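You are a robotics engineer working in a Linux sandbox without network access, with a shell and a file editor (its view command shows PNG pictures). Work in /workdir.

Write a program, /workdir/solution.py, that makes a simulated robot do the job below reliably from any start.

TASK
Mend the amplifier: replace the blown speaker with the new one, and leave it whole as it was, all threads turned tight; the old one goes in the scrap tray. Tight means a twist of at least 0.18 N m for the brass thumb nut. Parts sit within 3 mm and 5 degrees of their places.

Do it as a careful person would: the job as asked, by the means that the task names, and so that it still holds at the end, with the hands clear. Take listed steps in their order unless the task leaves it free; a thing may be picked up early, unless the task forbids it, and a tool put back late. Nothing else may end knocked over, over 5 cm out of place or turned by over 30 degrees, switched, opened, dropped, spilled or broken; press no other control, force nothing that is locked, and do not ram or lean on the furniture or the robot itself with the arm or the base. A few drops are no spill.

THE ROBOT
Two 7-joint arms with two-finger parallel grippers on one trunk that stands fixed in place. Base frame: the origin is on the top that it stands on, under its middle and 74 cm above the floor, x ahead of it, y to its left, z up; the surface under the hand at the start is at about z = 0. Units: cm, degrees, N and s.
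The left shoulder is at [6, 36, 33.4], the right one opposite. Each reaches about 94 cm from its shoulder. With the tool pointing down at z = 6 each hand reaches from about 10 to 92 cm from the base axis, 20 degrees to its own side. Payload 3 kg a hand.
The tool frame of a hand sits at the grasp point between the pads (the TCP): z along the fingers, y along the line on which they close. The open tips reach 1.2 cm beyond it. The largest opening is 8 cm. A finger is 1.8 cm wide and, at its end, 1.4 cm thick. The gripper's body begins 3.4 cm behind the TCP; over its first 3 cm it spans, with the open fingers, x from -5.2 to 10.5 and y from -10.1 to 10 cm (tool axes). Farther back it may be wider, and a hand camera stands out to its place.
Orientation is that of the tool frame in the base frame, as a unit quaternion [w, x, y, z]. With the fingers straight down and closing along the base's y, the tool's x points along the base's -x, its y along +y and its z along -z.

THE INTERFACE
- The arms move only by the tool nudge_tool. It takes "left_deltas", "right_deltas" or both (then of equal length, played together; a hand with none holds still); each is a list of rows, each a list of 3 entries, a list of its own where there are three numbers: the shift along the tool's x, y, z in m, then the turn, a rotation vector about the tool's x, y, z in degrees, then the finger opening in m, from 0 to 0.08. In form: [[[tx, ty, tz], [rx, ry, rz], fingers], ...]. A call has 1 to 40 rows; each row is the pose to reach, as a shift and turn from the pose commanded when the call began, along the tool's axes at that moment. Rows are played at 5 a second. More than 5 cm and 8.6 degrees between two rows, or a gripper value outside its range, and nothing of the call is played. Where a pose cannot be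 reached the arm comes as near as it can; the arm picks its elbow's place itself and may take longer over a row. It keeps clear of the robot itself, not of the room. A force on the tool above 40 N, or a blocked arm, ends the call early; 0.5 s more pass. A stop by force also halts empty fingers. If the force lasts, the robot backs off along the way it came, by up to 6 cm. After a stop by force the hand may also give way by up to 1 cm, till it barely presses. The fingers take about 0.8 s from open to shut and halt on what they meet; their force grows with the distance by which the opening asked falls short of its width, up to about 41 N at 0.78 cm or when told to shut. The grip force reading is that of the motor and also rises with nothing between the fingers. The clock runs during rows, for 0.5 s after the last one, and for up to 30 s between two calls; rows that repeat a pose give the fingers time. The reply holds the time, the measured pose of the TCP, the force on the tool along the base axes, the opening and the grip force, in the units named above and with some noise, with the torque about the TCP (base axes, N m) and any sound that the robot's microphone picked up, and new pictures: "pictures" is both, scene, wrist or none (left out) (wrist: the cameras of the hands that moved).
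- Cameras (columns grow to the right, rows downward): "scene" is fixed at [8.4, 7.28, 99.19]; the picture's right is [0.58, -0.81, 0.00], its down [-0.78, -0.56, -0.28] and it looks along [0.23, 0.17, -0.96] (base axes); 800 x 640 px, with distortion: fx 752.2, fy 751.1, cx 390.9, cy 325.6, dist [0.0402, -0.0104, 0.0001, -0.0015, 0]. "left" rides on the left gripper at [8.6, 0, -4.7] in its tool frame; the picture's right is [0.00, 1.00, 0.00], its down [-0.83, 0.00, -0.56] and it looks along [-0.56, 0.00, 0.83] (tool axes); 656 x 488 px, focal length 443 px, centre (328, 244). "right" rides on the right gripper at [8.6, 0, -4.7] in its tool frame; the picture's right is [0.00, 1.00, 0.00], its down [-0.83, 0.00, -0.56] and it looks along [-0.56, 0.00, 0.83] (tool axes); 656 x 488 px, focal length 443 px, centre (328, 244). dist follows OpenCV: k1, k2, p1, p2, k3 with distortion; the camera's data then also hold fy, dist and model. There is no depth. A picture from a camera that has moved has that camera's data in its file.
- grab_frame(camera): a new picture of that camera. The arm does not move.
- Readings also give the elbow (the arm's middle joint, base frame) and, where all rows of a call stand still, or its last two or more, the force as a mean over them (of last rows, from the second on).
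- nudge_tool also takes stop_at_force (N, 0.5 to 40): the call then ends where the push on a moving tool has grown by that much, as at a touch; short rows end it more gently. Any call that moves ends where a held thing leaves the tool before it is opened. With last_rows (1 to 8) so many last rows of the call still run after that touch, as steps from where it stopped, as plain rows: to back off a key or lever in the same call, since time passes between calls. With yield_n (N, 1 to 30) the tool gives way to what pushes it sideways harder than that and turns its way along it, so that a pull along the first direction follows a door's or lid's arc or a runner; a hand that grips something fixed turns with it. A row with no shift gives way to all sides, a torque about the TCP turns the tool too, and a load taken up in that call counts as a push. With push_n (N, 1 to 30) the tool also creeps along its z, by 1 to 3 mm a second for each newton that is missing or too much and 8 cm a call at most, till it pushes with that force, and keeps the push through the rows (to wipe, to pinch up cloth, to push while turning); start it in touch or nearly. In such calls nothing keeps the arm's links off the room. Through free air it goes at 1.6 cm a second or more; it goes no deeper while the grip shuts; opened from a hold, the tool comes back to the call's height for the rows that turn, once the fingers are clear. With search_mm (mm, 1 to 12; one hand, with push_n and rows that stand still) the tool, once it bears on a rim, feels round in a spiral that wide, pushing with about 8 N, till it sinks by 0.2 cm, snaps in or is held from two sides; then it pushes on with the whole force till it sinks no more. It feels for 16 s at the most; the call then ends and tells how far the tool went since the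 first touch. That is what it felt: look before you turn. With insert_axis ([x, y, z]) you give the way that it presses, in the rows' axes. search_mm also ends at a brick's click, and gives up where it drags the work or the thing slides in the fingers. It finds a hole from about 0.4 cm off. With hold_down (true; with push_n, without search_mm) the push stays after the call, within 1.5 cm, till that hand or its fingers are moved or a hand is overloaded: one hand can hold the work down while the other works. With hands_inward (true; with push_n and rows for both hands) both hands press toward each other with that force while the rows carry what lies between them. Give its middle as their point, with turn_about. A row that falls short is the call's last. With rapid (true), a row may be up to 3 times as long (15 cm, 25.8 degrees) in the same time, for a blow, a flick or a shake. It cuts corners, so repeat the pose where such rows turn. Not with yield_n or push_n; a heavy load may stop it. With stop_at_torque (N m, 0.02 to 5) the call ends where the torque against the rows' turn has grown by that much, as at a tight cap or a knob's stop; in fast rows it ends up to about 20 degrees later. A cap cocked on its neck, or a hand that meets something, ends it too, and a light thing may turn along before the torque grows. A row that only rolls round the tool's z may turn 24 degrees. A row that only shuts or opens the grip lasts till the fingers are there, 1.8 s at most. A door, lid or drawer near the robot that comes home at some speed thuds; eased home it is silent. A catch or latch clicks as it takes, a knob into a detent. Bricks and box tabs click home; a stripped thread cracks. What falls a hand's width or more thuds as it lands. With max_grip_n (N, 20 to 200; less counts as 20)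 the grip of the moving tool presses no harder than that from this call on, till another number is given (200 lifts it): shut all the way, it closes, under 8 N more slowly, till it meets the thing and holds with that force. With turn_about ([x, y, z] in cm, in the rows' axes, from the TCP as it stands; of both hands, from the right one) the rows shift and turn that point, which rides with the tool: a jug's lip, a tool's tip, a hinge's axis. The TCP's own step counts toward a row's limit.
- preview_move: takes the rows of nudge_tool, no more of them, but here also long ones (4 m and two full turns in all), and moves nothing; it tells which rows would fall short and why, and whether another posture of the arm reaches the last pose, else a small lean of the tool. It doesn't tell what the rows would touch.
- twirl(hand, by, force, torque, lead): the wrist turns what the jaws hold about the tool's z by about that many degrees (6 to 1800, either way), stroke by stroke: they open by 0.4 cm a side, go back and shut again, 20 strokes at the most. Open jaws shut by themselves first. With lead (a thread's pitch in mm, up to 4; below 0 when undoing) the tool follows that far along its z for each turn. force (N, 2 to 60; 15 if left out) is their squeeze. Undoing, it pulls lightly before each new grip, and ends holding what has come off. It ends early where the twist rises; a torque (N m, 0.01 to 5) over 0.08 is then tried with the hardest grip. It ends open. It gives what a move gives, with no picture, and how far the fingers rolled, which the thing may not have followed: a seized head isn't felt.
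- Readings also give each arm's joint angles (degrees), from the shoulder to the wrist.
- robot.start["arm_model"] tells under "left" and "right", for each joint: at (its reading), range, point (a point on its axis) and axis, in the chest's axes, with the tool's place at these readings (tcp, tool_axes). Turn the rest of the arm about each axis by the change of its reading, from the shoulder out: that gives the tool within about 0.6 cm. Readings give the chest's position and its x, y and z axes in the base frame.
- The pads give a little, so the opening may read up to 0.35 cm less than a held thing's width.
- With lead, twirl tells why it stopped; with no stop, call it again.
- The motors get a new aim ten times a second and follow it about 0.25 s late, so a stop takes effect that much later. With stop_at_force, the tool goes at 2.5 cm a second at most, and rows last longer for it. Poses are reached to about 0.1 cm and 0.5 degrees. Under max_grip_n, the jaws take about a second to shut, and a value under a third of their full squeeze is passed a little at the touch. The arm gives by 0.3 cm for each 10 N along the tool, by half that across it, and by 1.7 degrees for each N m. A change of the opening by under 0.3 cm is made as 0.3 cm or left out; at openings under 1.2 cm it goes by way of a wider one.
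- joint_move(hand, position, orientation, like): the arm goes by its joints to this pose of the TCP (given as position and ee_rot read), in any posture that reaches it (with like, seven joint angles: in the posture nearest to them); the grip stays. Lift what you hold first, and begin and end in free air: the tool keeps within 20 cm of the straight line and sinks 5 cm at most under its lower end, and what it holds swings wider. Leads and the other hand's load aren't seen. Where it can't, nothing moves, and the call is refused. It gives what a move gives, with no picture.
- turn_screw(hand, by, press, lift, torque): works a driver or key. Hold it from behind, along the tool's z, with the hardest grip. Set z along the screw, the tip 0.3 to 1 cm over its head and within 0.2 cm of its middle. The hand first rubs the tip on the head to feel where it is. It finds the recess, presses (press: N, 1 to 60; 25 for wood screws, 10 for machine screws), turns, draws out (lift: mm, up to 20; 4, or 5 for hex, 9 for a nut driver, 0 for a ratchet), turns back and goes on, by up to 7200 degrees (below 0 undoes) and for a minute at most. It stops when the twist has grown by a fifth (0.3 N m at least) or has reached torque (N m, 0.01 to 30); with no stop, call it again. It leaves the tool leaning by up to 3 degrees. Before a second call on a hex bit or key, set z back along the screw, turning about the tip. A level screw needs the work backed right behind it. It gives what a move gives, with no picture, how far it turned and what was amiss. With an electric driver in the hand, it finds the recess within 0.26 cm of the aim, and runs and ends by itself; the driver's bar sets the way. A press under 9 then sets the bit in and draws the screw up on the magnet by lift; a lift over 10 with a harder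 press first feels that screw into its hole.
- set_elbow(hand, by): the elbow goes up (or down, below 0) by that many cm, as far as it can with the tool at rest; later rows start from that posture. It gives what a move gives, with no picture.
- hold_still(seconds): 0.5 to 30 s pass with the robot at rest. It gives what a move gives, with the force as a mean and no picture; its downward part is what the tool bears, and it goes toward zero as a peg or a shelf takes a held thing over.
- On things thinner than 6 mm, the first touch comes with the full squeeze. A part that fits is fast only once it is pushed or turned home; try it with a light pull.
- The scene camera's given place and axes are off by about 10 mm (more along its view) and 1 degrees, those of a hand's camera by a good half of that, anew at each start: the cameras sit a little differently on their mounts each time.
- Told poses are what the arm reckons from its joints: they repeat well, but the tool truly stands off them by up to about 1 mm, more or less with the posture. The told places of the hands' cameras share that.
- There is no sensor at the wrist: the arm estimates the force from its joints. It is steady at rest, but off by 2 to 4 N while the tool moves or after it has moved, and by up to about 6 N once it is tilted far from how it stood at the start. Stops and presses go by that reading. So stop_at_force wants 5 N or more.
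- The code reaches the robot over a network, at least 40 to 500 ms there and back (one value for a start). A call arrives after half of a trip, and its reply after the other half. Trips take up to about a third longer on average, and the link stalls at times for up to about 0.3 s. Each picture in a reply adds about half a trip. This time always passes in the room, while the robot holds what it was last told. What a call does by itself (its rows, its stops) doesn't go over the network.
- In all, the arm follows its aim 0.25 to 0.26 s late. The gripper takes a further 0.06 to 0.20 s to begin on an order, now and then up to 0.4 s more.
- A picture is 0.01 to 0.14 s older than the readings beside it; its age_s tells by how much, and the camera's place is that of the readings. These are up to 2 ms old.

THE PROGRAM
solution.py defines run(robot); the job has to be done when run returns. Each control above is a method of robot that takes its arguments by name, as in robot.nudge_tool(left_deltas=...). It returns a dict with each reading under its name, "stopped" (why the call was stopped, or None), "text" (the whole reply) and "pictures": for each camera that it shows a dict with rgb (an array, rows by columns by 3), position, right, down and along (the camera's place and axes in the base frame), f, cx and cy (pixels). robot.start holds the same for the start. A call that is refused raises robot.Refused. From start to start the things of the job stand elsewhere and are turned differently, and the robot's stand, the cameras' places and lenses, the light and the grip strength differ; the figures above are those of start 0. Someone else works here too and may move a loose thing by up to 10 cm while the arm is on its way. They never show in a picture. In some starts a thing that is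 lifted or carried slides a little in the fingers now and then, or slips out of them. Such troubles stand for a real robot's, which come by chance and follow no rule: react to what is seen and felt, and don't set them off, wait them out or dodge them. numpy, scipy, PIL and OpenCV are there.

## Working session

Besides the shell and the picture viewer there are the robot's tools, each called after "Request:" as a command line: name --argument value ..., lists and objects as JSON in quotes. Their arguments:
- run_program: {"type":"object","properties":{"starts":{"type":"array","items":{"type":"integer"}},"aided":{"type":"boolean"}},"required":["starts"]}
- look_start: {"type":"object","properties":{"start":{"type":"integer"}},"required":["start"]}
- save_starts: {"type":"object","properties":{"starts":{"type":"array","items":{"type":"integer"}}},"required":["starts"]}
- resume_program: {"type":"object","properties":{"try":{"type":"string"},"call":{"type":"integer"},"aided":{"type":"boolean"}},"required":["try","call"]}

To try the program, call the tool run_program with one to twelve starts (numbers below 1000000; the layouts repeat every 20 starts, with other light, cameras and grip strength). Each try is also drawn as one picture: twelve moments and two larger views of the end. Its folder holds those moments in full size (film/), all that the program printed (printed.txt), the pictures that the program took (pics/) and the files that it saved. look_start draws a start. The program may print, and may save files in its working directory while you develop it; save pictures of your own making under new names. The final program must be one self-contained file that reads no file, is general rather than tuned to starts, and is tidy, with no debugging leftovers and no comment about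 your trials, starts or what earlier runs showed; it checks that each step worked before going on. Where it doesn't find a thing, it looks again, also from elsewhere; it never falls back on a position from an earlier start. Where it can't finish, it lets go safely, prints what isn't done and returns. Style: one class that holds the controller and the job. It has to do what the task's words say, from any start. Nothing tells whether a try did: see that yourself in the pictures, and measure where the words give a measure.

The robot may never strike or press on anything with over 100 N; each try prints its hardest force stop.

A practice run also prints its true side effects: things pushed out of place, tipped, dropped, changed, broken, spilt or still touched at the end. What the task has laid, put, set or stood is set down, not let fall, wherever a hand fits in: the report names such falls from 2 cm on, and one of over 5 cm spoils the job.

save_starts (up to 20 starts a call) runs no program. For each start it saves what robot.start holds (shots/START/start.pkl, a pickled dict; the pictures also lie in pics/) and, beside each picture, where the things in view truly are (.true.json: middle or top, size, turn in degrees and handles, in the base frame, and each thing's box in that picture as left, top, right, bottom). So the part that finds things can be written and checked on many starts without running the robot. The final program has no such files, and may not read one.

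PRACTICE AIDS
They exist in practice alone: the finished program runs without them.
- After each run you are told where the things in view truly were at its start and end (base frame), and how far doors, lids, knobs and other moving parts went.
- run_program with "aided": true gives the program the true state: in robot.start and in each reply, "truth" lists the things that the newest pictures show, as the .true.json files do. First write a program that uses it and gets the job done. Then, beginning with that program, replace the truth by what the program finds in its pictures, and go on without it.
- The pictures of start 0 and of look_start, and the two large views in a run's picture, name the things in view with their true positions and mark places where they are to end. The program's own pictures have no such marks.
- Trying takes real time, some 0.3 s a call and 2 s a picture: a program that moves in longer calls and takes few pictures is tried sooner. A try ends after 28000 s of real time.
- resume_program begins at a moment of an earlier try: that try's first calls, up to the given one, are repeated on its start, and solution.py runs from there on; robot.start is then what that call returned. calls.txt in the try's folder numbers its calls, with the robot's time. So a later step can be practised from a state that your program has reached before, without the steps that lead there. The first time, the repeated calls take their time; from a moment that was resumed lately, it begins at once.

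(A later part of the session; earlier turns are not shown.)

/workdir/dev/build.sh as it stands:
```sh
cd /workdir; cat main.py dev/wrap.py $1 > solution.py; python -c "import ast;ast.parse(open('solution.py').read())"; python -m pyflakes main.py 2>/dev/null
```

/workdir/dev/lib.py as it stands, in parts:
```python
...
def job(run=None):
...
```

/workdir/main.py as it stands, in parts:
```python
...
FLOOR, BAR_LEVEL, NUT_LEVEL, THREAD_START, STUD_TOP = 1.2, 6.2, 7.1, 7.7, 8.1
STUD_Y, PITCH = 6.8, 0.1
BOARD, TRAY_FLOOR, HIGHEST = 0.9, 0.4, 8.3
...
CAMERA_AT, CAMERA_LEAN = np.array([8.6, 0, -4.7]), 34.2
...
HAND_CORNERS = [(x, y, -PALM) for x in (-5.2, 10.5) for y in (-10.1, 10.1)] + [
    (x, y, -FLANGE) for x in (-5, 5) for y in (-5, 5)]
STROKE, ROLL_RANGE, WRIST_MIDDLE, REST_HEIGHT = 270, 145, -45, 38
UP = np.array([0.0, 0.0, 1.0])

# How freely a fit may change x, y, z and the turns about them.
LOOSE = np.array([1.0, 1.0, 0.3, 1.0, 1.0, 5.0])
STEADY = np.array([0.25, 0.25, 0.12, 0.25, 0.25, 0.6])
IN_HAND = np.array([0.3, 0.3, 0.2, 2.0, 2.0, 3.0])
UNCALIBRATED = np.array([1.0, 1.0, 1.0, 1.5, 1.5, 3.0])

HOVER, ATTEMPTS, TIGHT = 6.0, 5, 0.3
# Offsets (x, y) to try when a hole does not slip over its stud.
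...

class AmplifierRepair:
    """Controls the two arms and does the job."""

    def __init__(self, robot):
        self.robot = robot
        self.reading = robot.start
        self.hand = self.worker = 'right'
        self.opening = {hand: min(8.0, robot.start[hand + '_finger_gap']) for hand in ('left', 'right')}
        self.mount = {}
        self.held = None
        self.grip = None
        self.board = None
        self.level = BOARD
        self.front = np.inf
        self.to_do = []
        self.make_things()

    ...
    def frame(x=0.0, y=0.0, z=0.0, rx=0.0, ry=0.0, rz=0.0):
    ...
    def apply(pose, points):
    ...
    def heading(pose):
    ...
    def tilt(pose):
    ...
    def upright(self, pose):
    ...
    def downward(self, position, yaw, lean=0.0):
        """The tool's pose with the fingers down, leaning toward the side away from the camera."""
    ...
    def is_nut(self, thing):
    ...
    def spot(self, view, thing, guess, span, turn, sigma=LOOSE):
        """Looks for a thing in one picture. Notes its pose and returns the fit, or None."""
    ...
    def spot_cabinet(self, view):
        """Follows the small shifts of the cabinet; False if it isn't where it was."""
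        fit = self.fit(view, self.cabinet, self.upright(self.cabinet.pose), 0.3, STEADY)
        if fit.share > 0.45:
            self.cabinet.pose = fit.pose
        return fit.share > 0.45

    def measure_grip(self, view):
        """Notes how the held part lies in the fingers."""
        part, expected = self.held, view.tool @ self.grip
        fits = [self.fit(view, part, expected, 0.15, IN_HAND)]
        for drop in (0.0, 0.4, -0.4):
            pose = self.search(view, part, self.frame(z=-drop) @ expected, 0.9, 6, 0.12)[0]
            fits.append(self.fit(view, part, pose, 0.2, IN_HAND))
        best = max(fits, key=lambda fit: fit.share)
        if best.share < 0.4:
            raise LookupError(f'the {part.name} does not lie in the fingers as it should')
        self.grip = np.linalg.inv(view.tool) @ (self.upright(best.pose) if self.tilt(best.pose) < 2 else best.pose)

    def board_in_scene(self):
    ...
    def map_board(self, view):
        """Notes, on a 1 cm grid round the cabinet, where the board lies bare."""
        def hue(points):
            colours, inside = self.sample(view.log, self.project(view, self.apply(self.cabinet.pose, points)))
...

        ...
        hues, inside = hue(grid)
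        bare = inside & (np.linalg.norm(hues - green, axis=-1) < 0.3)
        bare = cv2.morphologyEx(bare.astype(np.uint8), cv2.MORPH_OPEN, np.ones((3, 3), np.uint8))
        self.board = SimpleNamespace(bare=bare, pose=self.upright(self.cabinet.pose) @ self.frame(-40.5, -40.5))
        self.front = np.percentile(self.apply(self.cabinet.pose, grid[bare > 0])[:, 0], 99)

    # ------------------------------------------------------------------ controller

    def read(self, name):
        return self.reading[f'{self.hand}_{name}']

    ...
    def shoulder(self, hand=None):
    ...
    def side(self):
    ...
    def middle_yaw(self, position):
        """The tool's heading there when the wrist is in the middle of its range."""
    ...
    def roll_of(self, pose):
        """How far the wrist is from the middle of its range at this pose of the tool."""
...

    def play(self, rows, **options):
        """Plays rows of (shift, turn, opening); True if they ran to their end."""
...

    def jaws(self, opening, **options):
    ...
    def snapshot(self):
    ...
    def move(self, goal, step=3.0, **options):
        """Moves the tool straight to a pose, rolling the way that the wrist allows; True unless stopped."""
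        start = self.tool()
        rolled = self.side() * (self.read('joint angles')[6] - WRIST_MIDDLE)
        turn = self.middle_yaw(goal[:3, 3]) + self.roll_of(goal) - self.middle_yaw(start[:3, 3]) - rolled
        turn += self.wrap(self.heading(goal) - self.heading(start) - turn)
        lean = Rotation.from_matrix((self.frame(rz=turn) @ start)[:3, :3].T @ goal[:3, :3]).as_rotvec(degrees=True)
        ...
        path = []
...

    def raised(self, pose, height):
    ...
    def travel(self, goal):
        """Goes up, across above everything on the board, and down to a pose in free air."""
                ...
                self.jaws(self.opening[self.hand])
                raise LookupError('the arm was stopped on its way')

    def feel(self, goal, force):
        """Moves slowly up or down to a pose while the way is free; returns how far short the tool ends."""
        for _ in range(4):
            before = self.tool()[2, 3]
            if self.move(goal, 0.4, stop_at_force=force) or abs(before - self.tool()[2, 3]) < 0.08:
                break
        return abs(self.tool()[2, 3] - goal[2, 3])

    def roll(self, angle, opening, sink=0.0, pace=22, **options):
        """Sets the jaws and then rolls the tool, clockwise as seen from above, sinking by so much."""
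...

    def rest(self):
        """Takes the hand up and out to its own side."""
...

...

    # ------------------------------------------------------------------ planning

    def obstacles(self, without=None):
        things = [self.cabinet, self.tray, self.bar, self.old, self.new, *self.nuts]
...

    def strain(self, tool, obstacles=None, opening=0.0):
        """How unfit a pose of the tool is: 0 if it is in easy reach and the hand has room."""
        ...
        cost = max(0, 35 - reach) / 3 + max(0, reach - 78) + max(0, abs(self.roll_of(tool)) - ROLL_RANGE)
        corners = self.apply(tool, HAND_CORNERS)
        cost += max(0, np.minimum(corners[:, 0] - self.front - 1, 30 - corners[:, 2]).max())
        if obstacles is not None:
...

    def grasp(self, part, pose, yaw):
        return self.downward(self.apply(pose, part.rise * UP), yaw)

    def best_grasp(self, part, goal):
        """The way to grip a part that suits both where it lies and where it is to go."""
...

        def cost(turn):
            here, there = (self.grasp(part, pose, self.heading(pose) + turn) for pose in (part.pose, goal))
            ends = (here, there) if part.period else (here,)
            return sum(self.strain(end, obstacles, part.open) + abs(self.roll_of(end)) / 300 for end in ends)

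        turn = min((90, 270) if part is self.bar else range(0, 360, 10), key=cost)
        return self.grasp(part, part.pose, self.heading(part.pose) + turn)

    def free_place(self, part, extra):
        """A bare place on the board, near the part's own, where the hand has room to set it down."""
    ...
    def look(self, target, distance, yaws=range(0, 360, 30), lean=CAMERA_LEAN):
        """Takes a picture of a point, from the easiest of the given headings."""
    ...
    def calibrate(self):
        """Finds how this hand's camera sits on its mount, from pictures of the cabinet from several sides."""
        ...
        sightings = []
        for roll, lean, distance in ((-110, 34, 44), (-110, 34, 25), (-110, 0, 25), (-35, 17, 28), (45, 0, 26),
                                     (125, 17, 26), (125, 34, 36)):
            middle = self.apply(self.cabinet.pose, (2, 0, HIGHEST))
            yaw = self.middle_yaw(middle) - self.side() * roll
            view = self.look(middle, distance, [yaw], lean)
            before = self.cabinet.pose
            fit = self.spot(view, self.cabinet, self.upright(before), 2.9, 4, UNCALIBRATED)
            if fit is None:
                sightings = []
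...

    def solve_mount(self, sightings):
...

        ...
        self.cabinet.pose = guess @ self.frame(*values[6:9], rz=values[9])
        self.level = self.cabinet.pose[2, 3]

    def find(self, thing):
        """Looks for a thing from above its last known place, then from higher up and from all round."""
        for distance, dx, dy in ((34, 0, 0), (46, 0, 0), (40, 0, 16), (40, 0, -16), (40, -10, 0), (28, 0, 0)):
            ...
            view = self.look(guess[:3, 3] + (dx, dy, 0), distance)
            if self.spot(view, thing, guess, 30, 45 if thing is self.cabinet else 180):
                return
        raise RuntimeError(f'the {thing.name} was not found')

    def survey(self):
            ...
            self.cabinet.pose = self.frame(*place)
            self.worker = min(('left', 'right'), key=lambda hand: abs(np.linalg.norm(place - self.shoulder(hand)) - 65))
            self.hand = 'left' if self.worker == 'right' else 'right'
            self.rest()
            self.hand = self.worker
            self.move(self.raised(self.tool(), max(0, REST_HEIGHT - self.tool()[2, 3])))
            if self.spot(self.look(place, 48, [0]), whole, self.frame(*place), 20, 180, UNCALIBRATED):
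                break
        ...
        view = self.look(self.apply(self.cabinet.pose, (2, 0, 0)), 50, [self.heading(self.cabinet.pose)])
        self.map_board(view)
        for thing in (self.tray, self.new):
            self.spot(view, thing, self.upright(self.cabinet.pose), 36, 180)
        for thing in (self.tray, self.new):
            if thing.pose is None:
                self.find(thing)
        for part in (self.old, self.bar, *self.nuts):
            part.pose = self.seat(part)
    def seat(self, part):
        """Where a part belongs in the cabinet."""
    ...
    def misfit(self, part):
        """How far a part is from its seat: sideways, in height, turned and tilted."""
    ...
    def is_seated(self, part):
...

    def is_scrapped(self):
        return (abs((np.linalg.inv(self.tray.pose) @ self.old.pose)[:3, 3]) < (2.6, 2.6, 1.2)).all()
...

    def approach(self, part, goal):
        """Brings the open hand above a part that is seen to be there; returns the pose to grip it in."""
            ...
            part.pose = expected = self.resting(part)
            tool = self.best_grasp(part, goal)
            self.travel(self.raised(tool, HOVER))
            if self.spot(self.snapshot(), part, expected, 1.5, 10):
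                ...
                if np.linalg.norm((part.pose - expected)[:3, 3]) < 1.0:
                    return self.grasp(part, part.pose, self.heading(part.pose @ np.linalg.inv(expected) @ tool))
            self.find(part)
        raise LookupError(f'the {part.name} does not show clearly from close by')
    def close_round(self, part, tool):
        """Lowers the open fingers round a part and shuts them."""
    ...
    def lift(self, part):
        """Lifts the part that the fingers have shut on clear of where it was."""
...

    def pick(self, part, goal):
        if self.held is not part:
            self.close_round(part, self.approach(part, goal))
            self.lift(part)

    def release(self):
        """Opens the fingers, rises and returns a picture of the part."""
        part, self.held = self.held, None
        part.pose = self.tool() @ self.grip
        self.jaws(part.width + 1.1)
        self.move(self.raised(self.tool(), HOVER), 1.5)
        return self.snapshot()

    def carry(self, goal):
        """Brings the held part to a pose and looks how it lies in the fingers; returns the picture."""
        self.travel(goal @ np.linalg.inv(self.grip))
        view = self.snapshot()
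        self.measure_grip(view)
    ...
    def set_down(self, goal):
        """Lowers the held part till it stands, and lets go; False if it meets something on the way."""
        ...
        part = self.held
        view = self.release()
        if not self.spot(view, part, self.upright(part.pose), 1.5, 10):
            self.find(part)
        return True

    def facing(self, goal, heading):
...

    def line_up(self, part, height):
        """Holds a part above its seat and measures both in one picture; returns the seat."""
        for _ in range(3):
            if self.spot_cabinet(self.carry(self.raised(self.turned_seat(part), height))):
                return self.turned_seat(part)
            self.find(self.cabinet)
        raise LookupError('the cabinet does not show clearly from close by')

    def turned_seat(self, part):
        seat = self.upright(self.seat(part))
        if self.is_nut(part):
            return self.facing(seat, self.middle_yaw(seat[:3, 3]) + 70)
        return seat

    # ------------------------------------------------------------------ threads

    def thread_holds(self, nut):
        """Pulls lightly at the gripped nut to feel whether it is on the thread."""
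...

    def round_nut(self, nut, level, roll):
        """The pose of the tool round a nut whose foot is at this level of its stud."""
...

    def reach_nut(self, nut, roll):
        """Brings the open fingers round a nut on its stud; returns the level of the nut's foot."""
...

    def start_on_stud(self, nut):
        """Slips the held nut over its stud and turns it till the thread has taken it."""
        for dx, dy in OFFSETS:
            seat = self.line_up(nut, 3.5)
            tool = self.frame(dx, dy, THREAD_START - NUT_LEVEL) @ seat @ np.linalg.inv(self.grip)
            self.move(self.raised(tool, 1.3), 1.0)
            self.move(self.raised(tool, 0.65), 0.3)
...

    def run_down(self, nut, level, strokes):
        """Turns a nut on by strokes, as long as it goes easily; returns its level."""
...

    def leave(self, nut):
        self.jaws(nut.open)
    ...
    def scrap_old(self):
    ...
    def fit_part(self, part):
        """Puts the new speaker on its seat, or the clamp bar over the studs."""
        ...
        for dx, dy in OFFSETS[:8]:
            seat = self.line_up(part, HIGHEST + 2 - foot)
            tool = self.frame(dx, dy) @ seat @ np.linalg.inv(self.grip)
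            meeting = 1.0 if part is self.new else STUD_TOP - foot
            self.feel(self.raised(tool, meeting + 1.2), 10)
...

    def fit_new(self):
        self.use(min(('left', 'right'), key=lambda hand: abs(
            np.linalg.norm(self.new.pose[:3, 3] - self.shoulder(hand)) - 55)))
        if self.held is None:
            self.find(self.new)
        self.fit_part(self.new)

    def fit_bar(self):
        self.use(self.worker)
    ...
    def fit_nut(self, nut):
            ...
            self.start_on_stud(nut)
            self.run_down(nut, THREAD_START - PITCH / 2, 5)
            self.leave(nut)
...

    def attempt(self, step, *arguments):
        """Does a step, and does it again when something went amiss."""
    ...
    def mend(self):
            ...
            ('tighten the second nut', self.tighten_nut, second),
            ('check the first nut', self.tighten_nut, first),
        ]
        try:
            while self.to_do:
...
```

View /workdir/runs/014_start3/film.png

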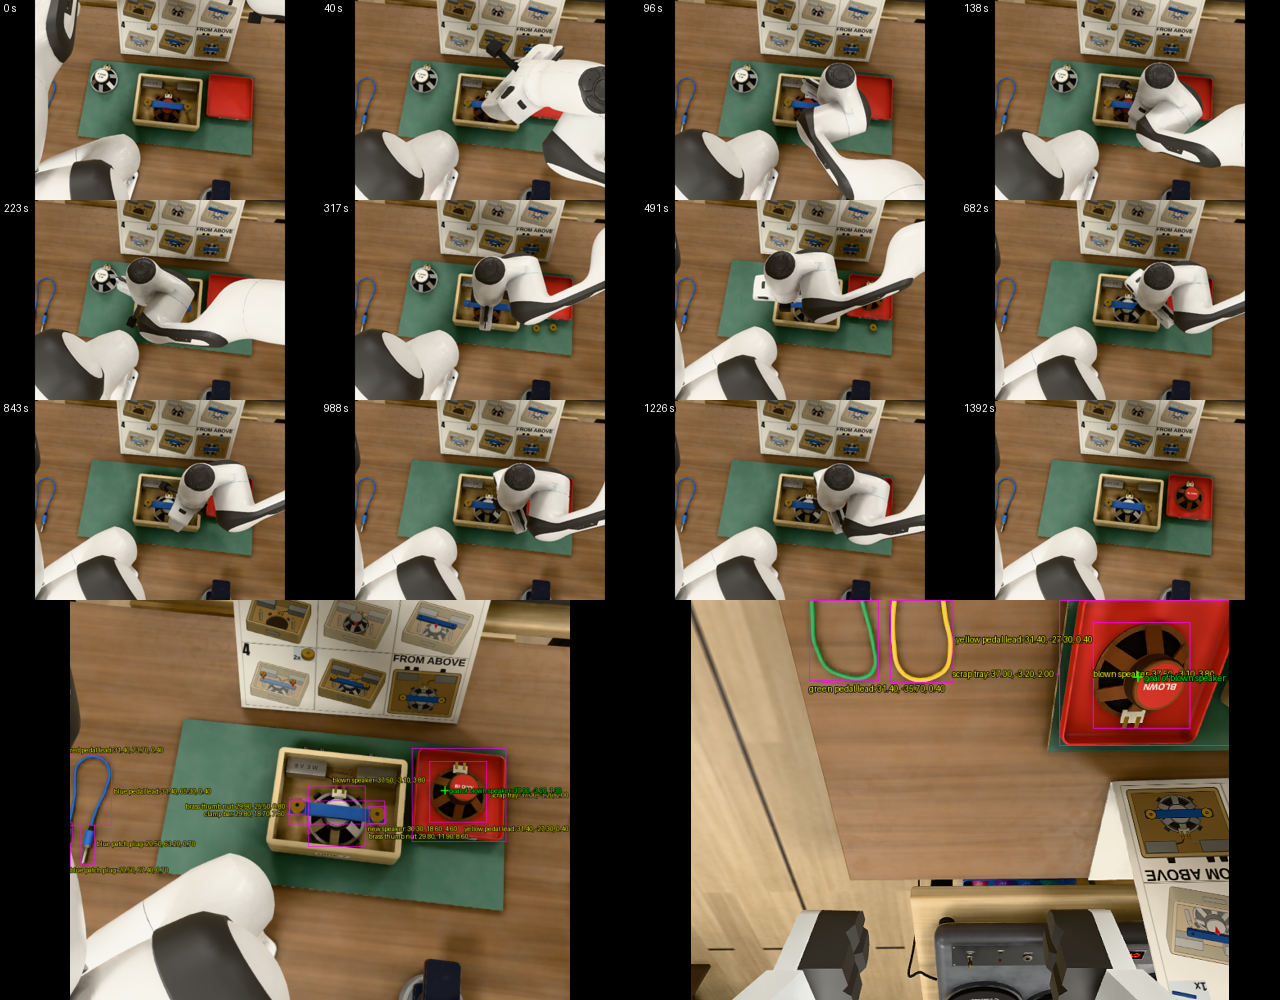

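```bash
cd /workdir && cp main.py dev/main_v1.py && python - <<'E'
s=open('main.py').read()
def rep(a,b,n=1):
    global s
    assert s.count(a)==n,(s.count(a),a)
    s=s.replace(a,b)
def between(a,b,new):
    global s
    i=s.index(a); j=s.index(b,i); s=s[:i]+new+s[j:]

rep("""STEADY = np.array([0.25, 0.25, 0.12, 0.25, 0.25, 0.6])""","""STEADY = np.array([0.25, 0.25, 0.05, 0.2, 0.2, 0.6])""")
between("HOVER, ATTEMPTS, TIGHT","class AmplifierRepair",'''HOVER, ATTEMPTS, TIGHT = 6.0, 5, 0.22
# Offsets along the tool's x and y to try when a hole does not slip over its stud.
OFFSETS = [(0, 0)] + [(side * radius * np.cos(angle), side * radius * np.sin(angle))
                      for radius, count in ((0.12, 3), (0.25, 5))
                      for angle in np.linspace(0, np.pi, count, endpoint=False) for side in (1, -1)]


''')
rep("STROKE, ROLL_RANGE, WRIST_MIDDLE, REST_HEIGHT = 270, 145, -45, 38\n",
    "STROKE, ROLL_RANGE, WRIST_MIDDLE, REST_HEIGHT = 270, 145, -45, 38\n# Nearer to its shoulder than this, an upright hand folds the elbow to its limit.\nCRAMPED = 32.5\n")
rep("        self.mount = {}\n","        self.mount = {}\n        self.levels = {}\n")
rep("        self.level = BOARD\n","")
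rep("        self.level = self.cabinet.pose[2, 3]\n","        self.levels[self.hand] = self.cabinet.pose[2, 3]\n")
rep("""    def read(self, name):
""","""    @property
    def level(self):
        \"\"\"The height of the work board, as the working arm reckons it.\"\"\"
        return self.levels.get(self.hand, BOARD)

    def read(self, name):
""")
rep("""        fit = self.fit(view, self.cabinet, self.upright(self.cabinet.pose), 0.3, STEADY)
""","""        standing = self.frame(*self.cabinet.pose[:2, 3], self.level, rz=self.heading(self.cabinet.pose))
        fit = self.fit(view, self.cabinet, standing, 0.3, STEADY)
""")
rep("""        self.grip = np.linalg.inv(view.tool) @ (self.upright(best.pose) if self.tilt(best.pose) < 2 else best.pose)
""","""        pose = self.upright(best.pose) if self.tilt(best.pose) < 2 else best.pose
        sight = (pose - view.camera)[:3, 3] / np.linalg.norm((pose - view.camera)[:3, 3])
        farther = (pose - expected)[:3, 3] @ sight
        if self.is_nut(part) and abs(farther) < 0.35:  # so small a thing tells its distance poorly
            pose = self.frame(*(-farther * sight)) @ pose
        self.grip = np.linalg.inv(view.tool) @ pose
""")
rep("""        bare = cv2.morphologyEx(bare.astype(np.uint8), cv2.MORPH_OPEN, np.ones((3, 3), np.uint8))
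""","""        bare = cv2.morphologyEx(bare.astype(np.uint8), cv2.MORPH_OPEN, np.ones((3, 3), np.uint8))
        whole = cv2.fillConvexPoly(bare.copy(), cv2.convexHull(cv2.findNonZero(bare)), 1)
        for speaker in (self.new,) if self.new.pose is not None else ():
            bare |= whole & (np.linalg.norm(self.apply(self.cabinet.pose, grid) - speaker.pose[:3, 3], axis=-1) < 9)
""")
rep("""        for speaker in (self.new,) if self.new.pose is not None else ():
            bare |= whole & (np.linalg.norm(self.apply(self.cabinet.pose, grid) - speaker.pose[:3, 3], axis=-1) < 9)
""","""        bare |= whole & (np.linalg.norm(self.apply(self.cabinet.pose, grid) - self.new.pose[:3, 3], axis=-1) < 9)
""")
rep('''"""Notes, on a 1 cm grid round the cabinet, where the board lies bare."""''','''"""Notes, on a 1 cm grid round the cabinet, where the board is bare but for the new speaker."""''')
rep("""        self.map_board(view)
        for thing in (self.tray, self.new):
            self.spot(view, thing, self.upright(self.cabinet.pose), 36, 180)
        for thing in (self.tray, self.new):
            if thing.pose is None:
                self.find(thing)
""","""        for thing in (self.tray, self.new):
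            if not self.spot(view, thing, self.upright(self.cabinet.pose), 36, 180):
                self.find(thing)
        self.map_board(view)
        self.straighten()
""")
rep("""    def play(self, rows, **options):""","""    def rolled(self):
        \"\"\"How far the wrist is from the middle of its range now.\"\"\"
        return self.side() * (self.read('joint angles')[6] - WRIST_MIDDLE)

    def range_to(self, pose, hand=None):
        return np.linalg.norm((pose[:3, 3] - self.shoulder(hand))[:2])

    def other_hand(self):
        return 'left' if self.hand == 'right' else 'right'

    def play(self, rows, **options):""")
rep("""        rolled = self.side() * (self.read('joint angles')[6] - WRIST_MIDDLE)
        turn = self.middle_yaw(goal[:3, 3]) + self.roll_of(goal) - self.middle_yaw(start[:3, 3]) - rolled
""","""        turn = self.middle_yaw(goal[:3, 3]) - self.middle_yaw(start[:3, 3]) - self.rolled()
""")
rep("""                raise LookupError('the arm was stopped on its way')
""","""                raise LookupError('the arm was stopped on its way')
        sink = self.read('elbow')[2] - self.shoulder()[2] - 21
        if self.range_to(goal) < CRAMPED and self.tilt(goal) < 10 and goal[2, 3] < clear + 5 and sink > 2:
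            self.reading = self.robot.set_elbow(hand=self.hand, by=-float(sink))
            self.move(goal)
""")
rep("""        return abs(self.tool()[2, 3] - goal[2, 3])
""","""        return np.linalg.norm((self.tool() - goal)[:3, 3])
""")
between("    def rest(self):","    # ------------------------------------------------------------------ planning",'''    def rise(self):
        self.move(self.raised(self.tool(), max(0, REST_HEIGHT - self.tool()[2, 3])))

    def straighten(self):
        """Brings an elbow that has wandered to one side back up, high above the work."""
        angles = self.read('joint angles')
        if abs(angles[2]) < 45:
            return
        self.rise()
        like = [-self.side() * self.middle_yaw(self.tool()[:3, 3]) + WRIST_MIDDLE, 10, 0, angles[3], 0, 70, angles[6]]
        try:
            self.reading = self.robot.joint_move(hand=self.hand, position=self.read('position'),
                                                 orientation=self.read('ee_rot'), like=[float(a) for a in like])
        except self.robot.Refused:
            pass

    def rest(self):
        """Takes the hand up and out to its own side."""
        self.rise()
        position = (self.shoulder()[0] + 34, self.cabinet.pose[1, 3] + 42 * self.side(), REST_HEIGHT)
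        self.move(self.downward(position, 0))

    def use(self, hand):
        """Makes this hand the working one."""
        if hand != self.hand:
            self.rest()
            self.hand = hand
            self.straighten()
        if hand not in self.mount:
            self.calibrate()

''')
rep("""        corners = self.apply(tool, HAND_CORNERS)
""","""        cost += max(0, CRAMPED - self.range_to(tool, self.other_hand())) / 3
        corners = self.apply(tool, HAND_CORNERS)
""")
rep("""    def grasp(self, part, pose, yaw):
        return self.downward(self.apply(pose, part.rise * UP), yaw)

    def best_grasp(self, part, goal):""","""    def grasp(self, part, pose, yaw, lean=0.0):
        return self.downward(self.apply(pose, part.rise * UP), yaw, lean)

    def best_grasp(self, part, goal, lean):""")
rep("""(self.grasp(part, pose, self.heading(pose) + turn) for pose in (part.pose, goal))
            ends = (here, there) if part.period else (here,)
            return sum(self.strain(end, obstacles, part.open) + abs(self.roll_of(end)) / 300 for end in ends)
""","""(self.grasp(part, pose, self.heading(pose) + turn, lean) for pose in (part.pose, goal))
            ends = (here, there) if part.period else (here,)
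            return sum(self.strain(end, obstacles, part.open) + (self.roll_of(end) / 200) ** 2 for end in ends)
""")
rep("""        return self.grasp(part, part.pose, self.heading(part.pose) + turn)
""","""        return self.grasp(part, part.pose, self.heading(part.pose) + turn, lean)
""")
rep("""        for roll, lean, distance in ((-110, 34, 44), (-110, 34, 25), (-110, 0, 25), (-35, 17, 28), (45, 0, 26),
                                     (125, 17, 26), (125, 34, 36)):
            middle = self.apply(self.cabinet.pose, (2, 0, HIGHEST))
            yaw = self.middle_yaw(middle) - self.side() * roll
            view = self.look(middle, distance, [yaw], lean)
            before = self.cabinet.pose
            fit = self.spot(view, self.cabinet, self.upright(before), 2.9, 4, UNCALIBRATED)
""","""        for roll, lean, distance in ((-45, 34, 44), (-45, 34, 25), (-125, 0, 25), (-45, 17, 28), (45, 0, 26),
                                     (130, 0, 34), (130, 17, 25)):
            middle = self.apply(self.cabinet.pose, (2, 0, HIGHEST))
            view = self.look(middle, distance, [self.middle_yaw(middle) - self.side() * roll], lean)
            fit = self.spot(view, self.cabinet, self.upright(self.cabinet.pose), 2.9, 4, UNCALIBRATED)
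""")
rep('''        """Looks for a thing from above its last known place, then from higher up and from all round."""''','''        """Looks for a thing above its last known place, then from higher up and all round; returns the picture."""''')
rep("""45 if thing is self.cabinet else 180):
                return
""","""45 if thing is self.cabinet else 180):
                return view
""")
rep("""            self.hand = 'left' if self.worker == 'right' else 'right'
            self.rest()
            self.hand = self.worker
            self.move(self.raised(self.tool(), max(0, REST_HEIGHT - self.tool()[2, 3])))
""","""            self.hand = self.worker
            self.hand = self.other_hand()
            self.rest()
            self.hand = self.worker
            self.rise()
""")
rep("""            self.worker = min(('left', 'right'), key=lambda hand: abs(np.linalg.norm(place - self.shoulder(hand)) - 65))
            self.hand = self.worker
            self.hand = self.other_hand()
""","""            self.worker, self.hand = self.hands_for(self.cabinet.pose)
""")
rep("""    def obstacles(self, without=None):""","""    def hands_for(self, pose):
        \"\"\"The hand that works best at a place, and the other one.\"\"\"
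        return sorted(('left', 'right'), key=lambda hand: max(2 * (self.range_to(pose, hand) - 65),
                                                              45 - self.range_to(pose, hand)))

    def obstacles(self, without=None):""")
rep("""    def approach(self, part, goal):""","""    def approach(self, part, goal, lean):""")
rep("""            tool = self.best_grasp(part, goal)
""","""            tool = self.best_grasp(part, goal, lean)
""")
rep("""                    return self.grasp(part, part.pose, self.heading(part.pose @ np.linalg.inv(expected) @ tool))
""","""                    return part.pose @ np.linalg.inv(expected) @ tool
""")
rep("""    def pick(self, part, goal):
        if self.held is not part:
            self.close_round(part, self.approach(part, goal))
            self.lift(part)
""","""    def pick(self, part, goal):
        if self.held is not part:
            if part.magnet and self.range_to(part.pose) < CRAMPED and not self.in_cabinet(part):
                self.draw_out(part)
            self.close_round(part, self.approach(part, goal, 0))
            self.lift(part)

    def draw_out(self, speaker):
        \"\"\"With a leaning hand, moves a speaker that stands close to the shoulder to where an upright hand gets at it.\"\"\"
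        goal = self.free_place(speaker, np.empty((0, 3))).pose
        goal = goal @ self.frame(rz=self.heading(speaker.pose) - self.heading(goal))
        self.close_round(speaker, self.approach(speaker, goal, CAMERA_LEAN))
        self.lift(speaker)
        self.carry(self.raised(goal, 3))
        if not self.set_down(goal):
            raise LookupError(f'something is in the way of the {speaker.name}')
""")
rep("""    def is_scrapped(self):""","""    def in_cabinet(self, part):
        return (abs(self.apply(np.linalg.inv(self.cabinet.pose), part.pose[:3, 3])[:2] - (2, 0)) < (9, 11.5)).all()

    def is_scrapped(self):""")
between("    def line_up(self, part, height):","    def turned_seat",'''    def line_up(self, part, height):
        """Holds a part above its seat and measures both, in one picture if it can; returns the tool's goal."""
        if not self.spot_cabinet(self.carry(self.raised(self.turned_seat(part), height))):
            self.find(self.cabinet)
            self.spot_cabinet(self.carry(self.raised(self.turned_seat(part), height)))
        return self.turned_seat(part) @ np.linalg.inv(self.grip)

    def sits(self, part, view):
        """Whether a part is on its seat, by this picture or else by one from farther off."""
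        if not (self.spot_cabinet(view) and self.spot(view, part, self.seat(part), 1.5, 10)):
            if not self.spot(self.find(self.cabinet), part, self.seat(part), 1.5, 10):
                return False
        return self.is_seated(part)

''')
between("    def round_nut(self","    def reach_nut",'''    def round_nut(self, nut, level, yaw):
        """The pose of the tool round a nut whose foot is at this level of its stud."""
        return self.grasp(nut, self.cabinet.pose @ self.frame(0, nut.stud, level), yaw)

    def regrip(self, nut, level, roll):
        """Opens the fingers and rolls them round the nut to the start of a stroke."""
        self.roll(self.rolled() - roll, nut.open)
        if not self.move(self.round_nut(nut, level, self.heading(self.tool()))):
            raise LookupError('the hand was stopped at the nut')

''')
between("    def reach_nut","    def start_on_stud",'''    def reach_nut(self, nut):
        """Brings the open fingers round a nut on its stud; returns the level of the nut's foot."""
        self.opening[self.hand] = nut.open
        for _ in range(3):
            yaw = self.middle_yaw(self.seat(nut)[:3, 3])
            self.travel(self.raised(self.round_nut(nut, NUT_LEVEL, yaw), 5))
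            view = self.snapshot()
            if self.spot_cabinet(view) and self.spot(view, nut, self.seat(nut), 0.8, 0) and self.misfit(nut)[0] < 0.5:
                level = np.clip((np.linalg.inv(self.cabinet.pose) @ nut.pose)[2, 3], NUT_LEVEL, THREAD_START)
                if self.feel(self.round_nut(nut, level, yaw), 8) < 0.35:
                    return level
            self.find(self.cabinet)
        raise LookupError('the fingers could not be brought round the nut')

    def unscrew(self, nut):
        level = self.reach_nut(nut)
        for _ in range(16):
            self.regrip(nut, level, -STROKE / 2)
            self.roll(-STROKE, nut.squeeze, -PITCH * STROKE / 360)
            if abs(self.read('finger_gap') - nut.width) > 0.3:
                break
            if not self.thread_holds(nut):
                nut.on_stud = False
                nut.pose = self.upright(self.tool() @ self.frame(z=nut.rise, ry=180))
                return self.lift(nut)
            level = min(THREAD_START, level + PITCH * STROKE / 360)
        self.jaws(nut.open)
        raise LookupError('the nut did not come off')

''')
rep("""            seat = self.line_up(nut, 3.5)
            tool = self.frame(dx, dy, THREAD_START - NUT_LEVEL) @ seat @ np.linalg.inv(self.grip)
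""","""            tool = self.raised(self.line_up(nut, 3.5), THREAD_START - NUT_LEVEL) @ self.frame(dx, dy)
""")
between("    def run_down(self","    def leave(self",'''    def run_down(self, nut, level, angle):
        """Turns a nut on by one stroke, as long as it goes easily; returns the level that it has come to."""
        self.regrip(nut, level, STROKE / 2)
        sink = min(PITCH * angle / 360, level - NUT_LEVEL)
        return level - sink if self.roll(angle, nut.squeeze, sink, stop_at_torque=0.3) else NUT_LEVEL

    def twist(self, nut):
        """Turns the gripped nut on till it prises the jaws apart, and lets go; returns the twist that it bore."""
        narrowest = np.inf
        for _ in range(16):
            self.roll(4, nut.squeeze)
            narrowest = min(narrowest, self.read('finger_gap'))
            if narrowest < nut.width and self.read('finger_gap') > narrowest + 0.05:
                loaded = self.read('moment')[2]
                self.jaws(nut.open)
                return loaded - self.read('moment')[2]
        return 0.0

''')
rep("""            seat = self.line_up(part, HIGHEST + 2 - foot)
            tool = self.frame(dx, dy) @ seat @ np.linalg.inv(self.grip)
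""","""            tool = self.line_up(part, HIGHEST + 2 - foot) @ self.frame(dx, dy)
""")
rep("""                view = self.release()
                if self.spot_cabinet(view) and self.spot(view, part, self.seat(part), 1.5, 10) and self.is_seated(part):
                    return
                raise LookupError(f'the {part.name} does not sit right')
""","""                if not self.sits(part, self.release()):
                    raise LookupError(f'the {part.name} does not sit right')
                return
""")
between("    def fit_new(self):","    def fit_bar",'''    def fit_new(self):
        if self.held is None:
            if not self.in_cabinet(self.new):
                self.use(self.hands_for(self.new.pose)[0])
            self.find(self.new)
        self.fit_part(self.new)

''')
between("            self.run_down(nut, THREAD_START - PITCH / 2, 5)","    def attempt(",'''            level = THREAD_START - PITCH / 2
            while level > NUT_LEVEL + 2 * PITCH:
                level = self.run_down(nut, level, STROKE)
            self.leave(nut)

    def tighten_nut(self, nut):
        level = self.reach_nut(nut)
        for _ in range(12):
            level = self.run_down(nut, level, STROKE - 65)
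            if level < NUT_LEVEL + 0.01 and self.twist(nut) > TIGHT:
                return self.leave(nut)
        self.leave(nut)
        raise LookupError('the nut did not come tight')

    def inspect(self):
        """Looks over the finished work."""
        view = self.find(self.cabinet)
        for part in (self.bar, *self.nuts):
            if not self.sits(part, view):
                raise LookupError(f'the {part.name} does not sit right')
        self.find(self.old)
        self.find(self.tray)
        if not self.is_scrapped():
            self.scrap_old()

''')
rep("""            ('check the first nut', self.tighten_nut, first),
""","""            ('check the first nut', self.tighten_nut, first),
            ('look over the work', self.inspect),
""")
open('main.py','w').write(s)
E
cat > dev/after_torque.py <<'E'

def _after(job):
    for nut in job.nuts[:0]: pass
E
sh dev/build.sh; awk 'length>120{print FILENAME": "FNR": "length}' main.py; wc -l main.py
python - <<'E'
import sys; sys.path.insert(0,'/workdir/dev')
from lib import *
J=job()
for p in ((32,19),(25.6,40.8),(26.7,39.3),(41.7,40.9),(35,30),(33,50),(30,32)):
    print(p,J.hands_for(J.frame(*p)))
E
```

```text
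main.py: 747: 121
main.py: 936: 121
1048 main.py
(32, 19) ['right', 'left']
(25.6, 40.8) ['left', 'right']
(26.7, 39.3) ['left', 'right']
(41.7, 40.9) ['left', 'right']
(35, 30) ['right', 'left']
(33, 50) ['left', 'right']
(30, 32) ['right', 'left']
```

```bash
cd /workdir && python - <<'E'
s=open('main.py').read()
def rep(a,b,n=1):
    global s
    assert s.count(a)==n,(s.count(a),a)
    s=s.replace(a,b)
rep("max(2 * (self.range_to(pose, hand) - 65),","max(3 * (self.range_to(pose, hand) - 68),")
rep("With a leaning hand, moves a speaker that stands close to the shoulder to where an upright hand gets at it.","With a leaning hand, moves a speaker from close by the shoulder to where an upright hand gets at it.")
open('main.py','w').write(s)
E
sed -n '936p' main.py; awk 'length>120{print FILENAME": "FNR": "length}' main.py; grep -c '^$' main.py; sh dev/build.sh
```

```text
        if not self.spot(self.carry(self.frame(*away, 11) @ in_tray()), self.tray, self.upright(self.tray.pose), 2.9, 8):
main.py: 936: 121
138
```

Request:
run_program --starts '[18,2,14,1]' --aided true

```text
start 18: the program ran to its end; ended at 798 s after 397 calls; force stops 0; side effects: none; picture: runs/015_start18/film.png
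truly, at the start (base frame, cm): new speaker middle [25.6, 40.8, 3.4], turned 107.0 degrees; clamp bar middle [30.0, 19.0, 7.6], turned -90.0 degrees; brass thumb nut middle [30.0, 25.8, 8.6], turned -90.0 degrees; brass thumb nut middle [30.0, 12.2, 8.6], turned -90.0 degrees; blown speaker middle [30.4, 19.0, 4.6], turned -90.0 degrees; scrap tray top [37.0, -3.2, 1.3], turned -90.0 degrees; speaker change leaflet middle [58.8, 15.6, 13.3], turned -90.0 degrees; drum pad set volume knob middle [81.1, -7.0, 8.4], turned to 0.0 degrees (shut 0.0, open 270.0); scrap tray middle [37.0, -3.2, 2.0], turned -90.0 degrees; practice amplifier cabinet middle [32.7, 19.0, 4.9], turned -90.0 degrees; amplifier work board middle [32.0, 19.0, 0.5], turned -90.0 degrees; drum pad set middle [93.0, -3.0, 4.8], turned -90.0 degrees; blue pedal lead middle [31.4, 65.3, 0.4]; blue patch plug middle [20.5, 63.2, 0.7], turned -90.0 degrees; drumstick middle [94.0, 28.0, 2.7], turned 0.0 degrees; red pedal lead middle [31.4, 73.7, 0.4]
truly, at the end (base frame, cm): new speaker middle [30.4, 18.7, 4.6], turned -90.0 degrees; clamp bar middle [29.9, 18.7, 7.6], turned -90.0 degrees; brass thumb nut middle [29.9, 12.0, 8.6], turned 174.0 degrees; blown speaker middle [37.5, -3.2, 3.8], turned -90.0 degrees; scrap tray top [37.1, -3.2, 1.3], turned -90.0 degrees; yellow pedal lead middle [31.4, -27.3, 0.4]; green pedal lead middle [31.4, -35.7, 0.4]; yellow patch plug middle [20.5, -25.2, 0.7], turned -90.0 degrees; scrap tray middle [37.1, -3.2, 2.0], turned -90.0 degrees; yellow patch plug middle [20.5, -29.4, 0.7], turned -90.0 degrees; green patch plug middle [20.5, -33.6, 0.7], turned -90.0 degrees
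truly, parts that move: drum pad set volume knob turns from 0 (shut) to 270 (open) degrees: 0 at the start, 0 to 0 on the way, 0 at the end
at call 386 inspect: The clamp bar does not sit right.
at call 388 inspect: The clamp bar does not sit right.
at call 390 inspect: The clamp bar does not sit right.
at call 392 inspect: The clamp bar does not sit right.
at call 394 inspect: The clamp bar does not sit right.
Stopped: a step failed again and again. Not done: look over the work.
cpu 38

start 2: the program ran to its end; ended at 782 s after 394 calls; force stops 2, the hardest at 40 N; side effects: none; picture: runs/015_start2/film.png
truly, at the start (base frame, cm): new speaker middle [33.7, 50.0, 3.4], turned -79.0 degrees; clamp bar middle [30.0, 19.0, 7.6], turned -90.0 degrees; brass thumb nut middle [30.0, 25.8, 8.6], turned -90.0 degrees; brass thumb nut middle [30.0, 12.2, 8.6], turned -90.0 degrees; blown speaker middle [30.4, 19.0, 4.6], turned -90.0 degrees; scrap tray top [37.0, -3.2, 1.3], turned -90.0 degrees; speaker change leaflet middle [60.4, 19.5, 13.3], turned -90.0 degrees; blue pedal lead middle [31.4, 65.3, 0.4]; scrap tray middle [37.0, -3.2, 2.0], turned -90.0 degrees; blue patch plug middle [20.5, 63.2, 0.7], turned -90.0 degrees; red pedal lead middle [31.4, 73.7, 0.4]; practice amplifier cabinet middle [32.6, 19.0, 4.9], turned -90.0 degrees; amplifier work board middle [32.0, 19.0, 0.5], turned -90.0 degrees; drum pad set volume knob middle [81.1, -7.0, 8.4], turned to 0.0 degrees (shut 0.0, open 270.0)
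truly, at the end (base frame, cm): new speaker middle [30.6, 18.7, 4.6], turned -90.0 degrees; clamp bar middle [30.1, 18.7, 7.6], turned -90.0 degrees; brass thumb nut middle [30.1, 25.5, 8.6], turned 55.0 degrees; brass thumb nut middle [30.1, 11.9, 8.6], turned 167.0 degrees; blown speaker middle [37.9, -3.2, 3.8], turned -90.0 degrees; scrap tray top [37.4, -3.3, 1.3], turned -88.0 degrees; yellow pedal lead middle [31.4, -27.3, 0.4]; green pedal lead middle [31.4, -35.7, 0.4]; yellow patch plug middle [20.5, -25.2, 0.7], turned -90.0 degrees; scrap tray middle [37.4, -3.3, 2.0], turned -88.0 degrees
truly, parts that move: drum pad set volume knob turns from 0 (shut) to 270 (open) degrees: 0 at the start, 0 to 0 on the way, 0 at the end
at call 386 inspect: The clamp bar does not sit right.
The amplifier is mended.
cpu 32

start 14: the program ran to its end; ended at 797 s after 407 calls; force stops 0; side effects: none; picture: runs/015_start14/film.png
truly, at the start (base frame, cm): new speaker middle [39.9, 45.9, 3.4], turned 48.0 degrees; clamp bar middle [30.0, 19.0, 7.6], turned -90.0 degrees; brass thumb nut middle [30.0, 25.8, 8.6], turned -90.0 degrees; brass thumb nut middle [30.0, 12.2, 8.6], turned -90.0 degrees; blown speaker middle [30.4, 19.0, 4.6], turned -90.0 degrees; scrap tray top [37.0, -3.2, 1.3], turned -90.0 degrees; speaker change leaflet middle [59.3, 20.0, 13.3], turned -89.0 degrees; practice amplifier cabinet middle [32.7, 19.0, 4.9], turned -90.0 degrees; scrap tray middle [37.0, -3.2, 2.0], turned -90.0 degrees; amplifier work board middle [32.0, 19.0, 0.5], turned -90.0 degrees; blue pedal lead middle [31.4, 65.3, 0.4]
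truly, at the end (base frame, cm): new speaker middle [30.3, 18.7, 4.6], turned -90.0 degrees; clamp bar middle [29.8, 18.8, 7.6], turned -90.0 degrees; brass thumb nut middle [29.9, 25.7, 8.6], turned 57.0 degrees; brass thumb nut middle [29.8, 12.1, 8.6], turned 176.0 degrees; blown speaker middle [37.6, -3.2, 3.8], turned -90.0 degrees; practice amplifier cabinet middle [32.5, 18.8, 4.9], turned -90.0 degrees; amplifier work board middle [32.0, 19.0, 0.5], turned -90.0 degrees; speaker change leaflet middle [59.3, 20.0, 13.3], turned -89.0 degrees; scrap tray middle [37.1, -3.2, 2.0], turned -90.0 degrees; blue pedal lead middle [31.4, 65.3, 0.4]; blue patch plug middle [20.5, 63.2, 0.7], turned -90.0 degrees
at call 193 fit_new: The new speaker slipped out of the fingers.
at call 217 fit_new: The new speaker slipped out of the fingers.
at call 396 inspect: The clamp bar does not sit right.
at call 398 inspect: The clamp bar does not sit right.
at call 400 inspect: The clamp bar does not sit right.
at call 402 inspect: The clamp bar does not sit right.
at call 404 inspect: The clamp bar does not sit right.
Stopped: a step failed again and again. Not done: look over the work.
cpu 43

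start 1: the program ran to its end; ended at 855 s after 457 calls; force stops 1, the hardest at 40 N; side effects: none; picture: runs/015_start1/film.png
truly, at the start (base frame, cm): new speaker middle [26.7, 39.3, 3.4], turned 155.0 degrees; clamp bar middle [30.0, 19.0, 7.6], turned -90.0 degrees; brass thumb nut middle [30.0, 25.8, 8.6], turned -90.0 degrees; brass thumb nut middle [30.0, 12.2, 8.6], turned -90.0 degrees; blown speaker middle [30.4, 19.0, 4.6], turned -90.0 degrees; scrap tray top [37.0, -3.2, 1.3], turned -90.0 degrees; speaker change leaflet middle [60.9, 12.7, 13.3], turned -88.0 degrees; practice amplifier cabinet middle [32.7, 19.0, 4.9], turned -90.0 degrees; amplifier work board middle [32.0, 19.0, 0.5], turned -90.0 degrees; blue pedal lead middle [31.4, 65.3, 0.4]; scrap tray middle [37.0, -3.2, 2.0], turned -90.0 degrees; drum pad set power switch middle [80.6, -22.0, 9.0], turned to -0.0 degrees (shut 0.0, open 36.0)
truly, at the end (base frame, cm): new speaker middle [30.3, 18.8, 4.6], turned -91.0 degrees; clamp bar middle [29.9, 18.9, 7.6], turned -90.0 degrees; brass thumb nut middle [29.9, 25.7, 8.6], turned 61.0 degrees; brass thumb nut middle [29.9, 12.1, 8.6], turned -174.0 degrees; blown speaker middle [37.4, -3.2, 3.8], turned -90.0 degrees; scrap tray top [37.0, -3.2, 1.3], turned -90.0 degrees; blue pedal lead middle [31.4, 65.3, 0.4]; yellow pedal lead middle [31.4, -27.3, 0.4]; green pedal lead middle [31.4, -35.7, 0.4]; blue patch plug middle [20.5, 63.2, 0.7], turned -90.0 degrees; yellow patch plug middle [20.5, -25.2, 0.7], turned -90.0 degrees; scrap tray middle [37.0, -3.2, 2.0], turned -90.0 degrees; yellow patch plug middle [20.5, -29.4, 0.7], turned -90.0 degrees; green patch plug middle [20.5, -33.6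, 0.7], turned -90.0 degrees; green patch plug middle [20.5, -37.8, 0.7], turned -90.0 degrees
truly, parts that move: drum pad set power switch turns from 0 (shut) to 36 (open) degrees: -0 at the start, -0 to -0 on the way, -0 at the end
at call 445 inspect: The clamp bar does not sit right.
at call 447 inspect: The clamp bar does not sit right.
at call 449 inspect: The clamp bar does not sit right.
at call 451 inspect: The clamp bar does not sit right.
at call 453 inspect: The clamp bar does not sit right.
Stopped: a step failed again and again. Not done: look over the work.
cpu 35
```

```bash
cd /workdir; for r in 015_start2 015_start1; do grep -n "passed its limit\|blocked\|short\|would" runs/$r/log.txt | cut -c1-420; done; for r in 18 2 14 1; do echo == $r; grep "twist\|misfit\|STEP\|TROUBLE" runs/015_start$r/log.txt | cut -c6-70 | tr '\n' ';' | cut -c1-1900; echo; done
```

```text
172:128 t=287.9 r nudge n=5 {'stop_at_force': 7} p=[26.32, -9.14, 2.52] F=[-0.1, 1.6, 1.3] M=[-0.14, 0.09, -0.05] gap=2.34 g=41.8 j=[-74, -23, 144, 157, 73, 13, -61] el=[6, -17, 60] right joints allow a turn about the tool's z of: [180.0, -160.0] | stops so far: 1, the hardest at 40 N | stopped in row 5 (right hand): the force on the tool passed its limit at 40 N (the readings are from after the stop); the commanded 
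174:130 t=290.0 r nudge n=1 {} p=[26.29, -9.15, 2.51] F=[-0.1, 1.1, 1.9] M=[-0.12, 0.09, -0.03] gap=2.49 g=0.1 j=[-74, -23, 144, 157, 73, 13, -61] el=[6, -17, 60] right joints allow a turn about the tool's z of: [180.0, -160.0] | stops so far: 2, the hardest at 40 N | stopped in row 1 (right hand): the force on the tool passed its limit at 40 N (the readings are from after the stop); the commanded pose is now the mea
316:218 t=433.2 l nudge n=5 {'stop_at_force': 11} p=[30.11, 18.72, 6.53] F=[-0.8, 1.0, -0.8] M=[-0.1, 0.01, 0.08] gap=5.38 g=36.7 j=[-20, 3, 48, 172, -23, 6, -169] el=[15, 33, 65] left joints allow a turn about the tool's z of: [10.0, -300.0] | stops so far: 1, the hardest at 40 N | stopped in row 5 (left hand): the force on the tool passed its limit at 40 N (the readings are from after the stop); the commanded pose 
== 18
STEP survey 0;STEP plan_places 21;STEP take_off_nut 21;misfit thumb nut [0.05 0.06 0.   0.24];STEP take_off_nut 73;misfit thumb nut [0.03 0.02 0.   0.2 ];STEP take_off_bar 132;STEP scrap_old 149;STEP fit_new 168;misfit new speaker [0.06 0.05 0.04 0.15];STEP fit_bar 226;misfit clamp bar [0.12 0.1  0.22 0.19];STEP fit_nut 244;STEP fit_nut 278;STEP tighten_nut 312;misfit thumb nut [0.06 0.24 0.   0.19];twist 0.41000000000000003 3.62;STEP tighten_nut 343;misfit thumb nut [0.03 0.14 0.   0.38];twist 0.41 3.64;STEP tighten_nut 363;misfit thumb nut [0.06 0.07 0.   0.3 ];twist 0.44999999999999996 3.62;STEP inspect 384;misfit clamp bar [0.96 0.01 0.3  0.06];TROUBLE LookupError('the clamp bar does not sit right');STEP inspect 386;misfit clamp bar [1.01 0.02 0.26 0.04];TROUBLE LookupError('the clamp bar does not sit right');STEP inspect 388;misfit clamp bar [1.02 0.09 0.33 0.04];TROUBLE LookupError('the clamp bar does not sit right');STEP inspect 390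;misfit clamp bar [1.02 0.06 0.3  0.04];TROUBLE LookupError('the clamp bar does not sit right');STEP inspect 392;misfit clamp bar [1.02 0.06 0.29 0.05];TROUBLE LookupError('the clamp bar does not sit right');

== 2
STEP survey 0;STEP plan_places 21;STEP take_off_nut 21;misfit thumb nut [0.05 0.04 0.   0.31];STEP take_off_nut 73;misfit thumb nut [0.06 0.08 0.   0.38];STEP take_off_bar 132;STEP scrap_old 149;STEP fit_new 168;misfit new speaker [0.09 0.04 0.05 0.26];STEP fit_bar 220;misfit clamp bar [0.17 0.12 0.27 0.24];STEP fit_nut 238;STEP fit_nut 272;STEP tighten_nut 306;misfit thumb nut [0.06 0.23 0.   0.21];twist 0.41000000000000003 3.54;STEP tighten_nut 327;misfit thumb nut [0.06 0.08 0.   0.37];twist 0.0 2.49;twist 0.51 3.63;STEP tighten_nut 362;misfit thumb nut [0.05 0.04 0.   0.24];twist 0.53 3.63;STEP inspect 384;misfit clamp bar [0.71 0.08 0.2  0.07];TROUBLE LookupError('the clamp bar does not sit right');STEP inspect 386;misfit clamp bar [0.08 0.01 0.22 0.  ];misfit thumb nut [0.03 0.01 0.   0.17];misfit thumb nut [0.06 0.02 0.   0.19];

== 14
STEP survey 0;STEP plan_places 21;STEP take_off_nut 21;misfit thumb nut [0.1  0.13 0.   0.34];STEP take_off_nut 73;misfit thumb nut [0.11 0.07 0.   0.24];STEP take_off_bar 132;STEP scrap_old 149;STEP fit_new 168;TROUBLE LookupError('the new speaker slipped out of the fingers');STEP fit_new 193;TROUBLE LookupError('the new speaker slipped out of the fingers');STEP fit_new 217;misfit new speaker [0.01 0.01 0.11 0.27];STEP fit_bar 243;misfit clamp bar [0.12 0.04 0.05 0.55];STEP fit_nut 263;STEP fit_nut 295;STEP tighten_nut 329;misfit thumb nut [0.1  0.3  0.   0.41];twist 0.47000000000000003 3.64;STEP tighten_nut 350;misfit thumb nut [0.1  0.34 0.   0.21];twist 0.41000000000000003 3.56;STEP tighten_nut 374;misfit thumb nut [0.11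 0.14 0.   0.44];twist 0.61 3.64;STEP inspect 394;misfit clamp bar [1.02 0.09 0.22 0.13];TROUBLE LookupError('the clamp bar does not sit right');STEP inspect 396;misfit clamp bar [1.01 0.09 0.23 0.14];TROUBLE LookupError('the clamp bar does not sit right');STEP inspect 398;misfit clamp bar [1.01 0.07 0.23 0.09];TROUBLE LookupError('the clamp bar does not sit right');STEP inspect 400;misfit clamp bar [1.02 0.08 0.24 0.1 ];TROUBLE LookupError('the clamp bar does not sit right');STEP inspect 402;misfit clamp bar [1.01 0.09 0.23 0.07];TROUBLE LookupError('the clamp bar does not sit right');

== 1
STEP survey 0;STEP plan_places 21;STEP take_off_nut 21;misfit thumb nut [0.03 0.03 0.   0.39];STEP take_off_nut 73;misfit thumb nut [0.02 0.01 0.   0.4 ];STEP take_off_bar 134;STEP scrap_old 151;STEP fit_new 170;misfit new speaker [0.08 0.02 0.53 0.1 ];STEP fit_bar 222;misfit clamp bar [0.15 0.09 0.26 0.3 ];STEP fit_nut 241;STEP fit_nut 275;STEP tighten_nut 368;misfit thumb nut [0.03 0.2  0.   0.26];twist 0.39999999999999997 3.65;STEP tighten_nut 399;misfit thumb nut [0.02 0.14 0.   0.48];twist 0.38 3.62;STEP tighten_nut 422;misfit thumb nut [0.04 0.05 0.   0.33];twist 0.32999999999999996 3.55;STEP inspect 443;misfit clamp bar [1.01 0.11 0.11 0.03];TROUBLE LookupError('the clamp bar does not sit right');STEP inspect 445;misfit clamp bar [1.01 0.06 0.15 0.04];TROUBLE LookupError('the clamp bar does not sit right');STEP inspect 447;misfit clamp bar [0.99 0.06 0.13 0.04];TROUBLE LookupError('the clamp bar does not sit right');STEP inspect 449;misfit clamp bar [1.01 0.09 0.13 0.05];TROUBLE LookupError('the clamp bar does not sit right');STEP inspect 451;misfit clamp bar [1.01 0.09 0.16 0.03];TROUBLE LookupError('the clamp bar does not sit right');
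```

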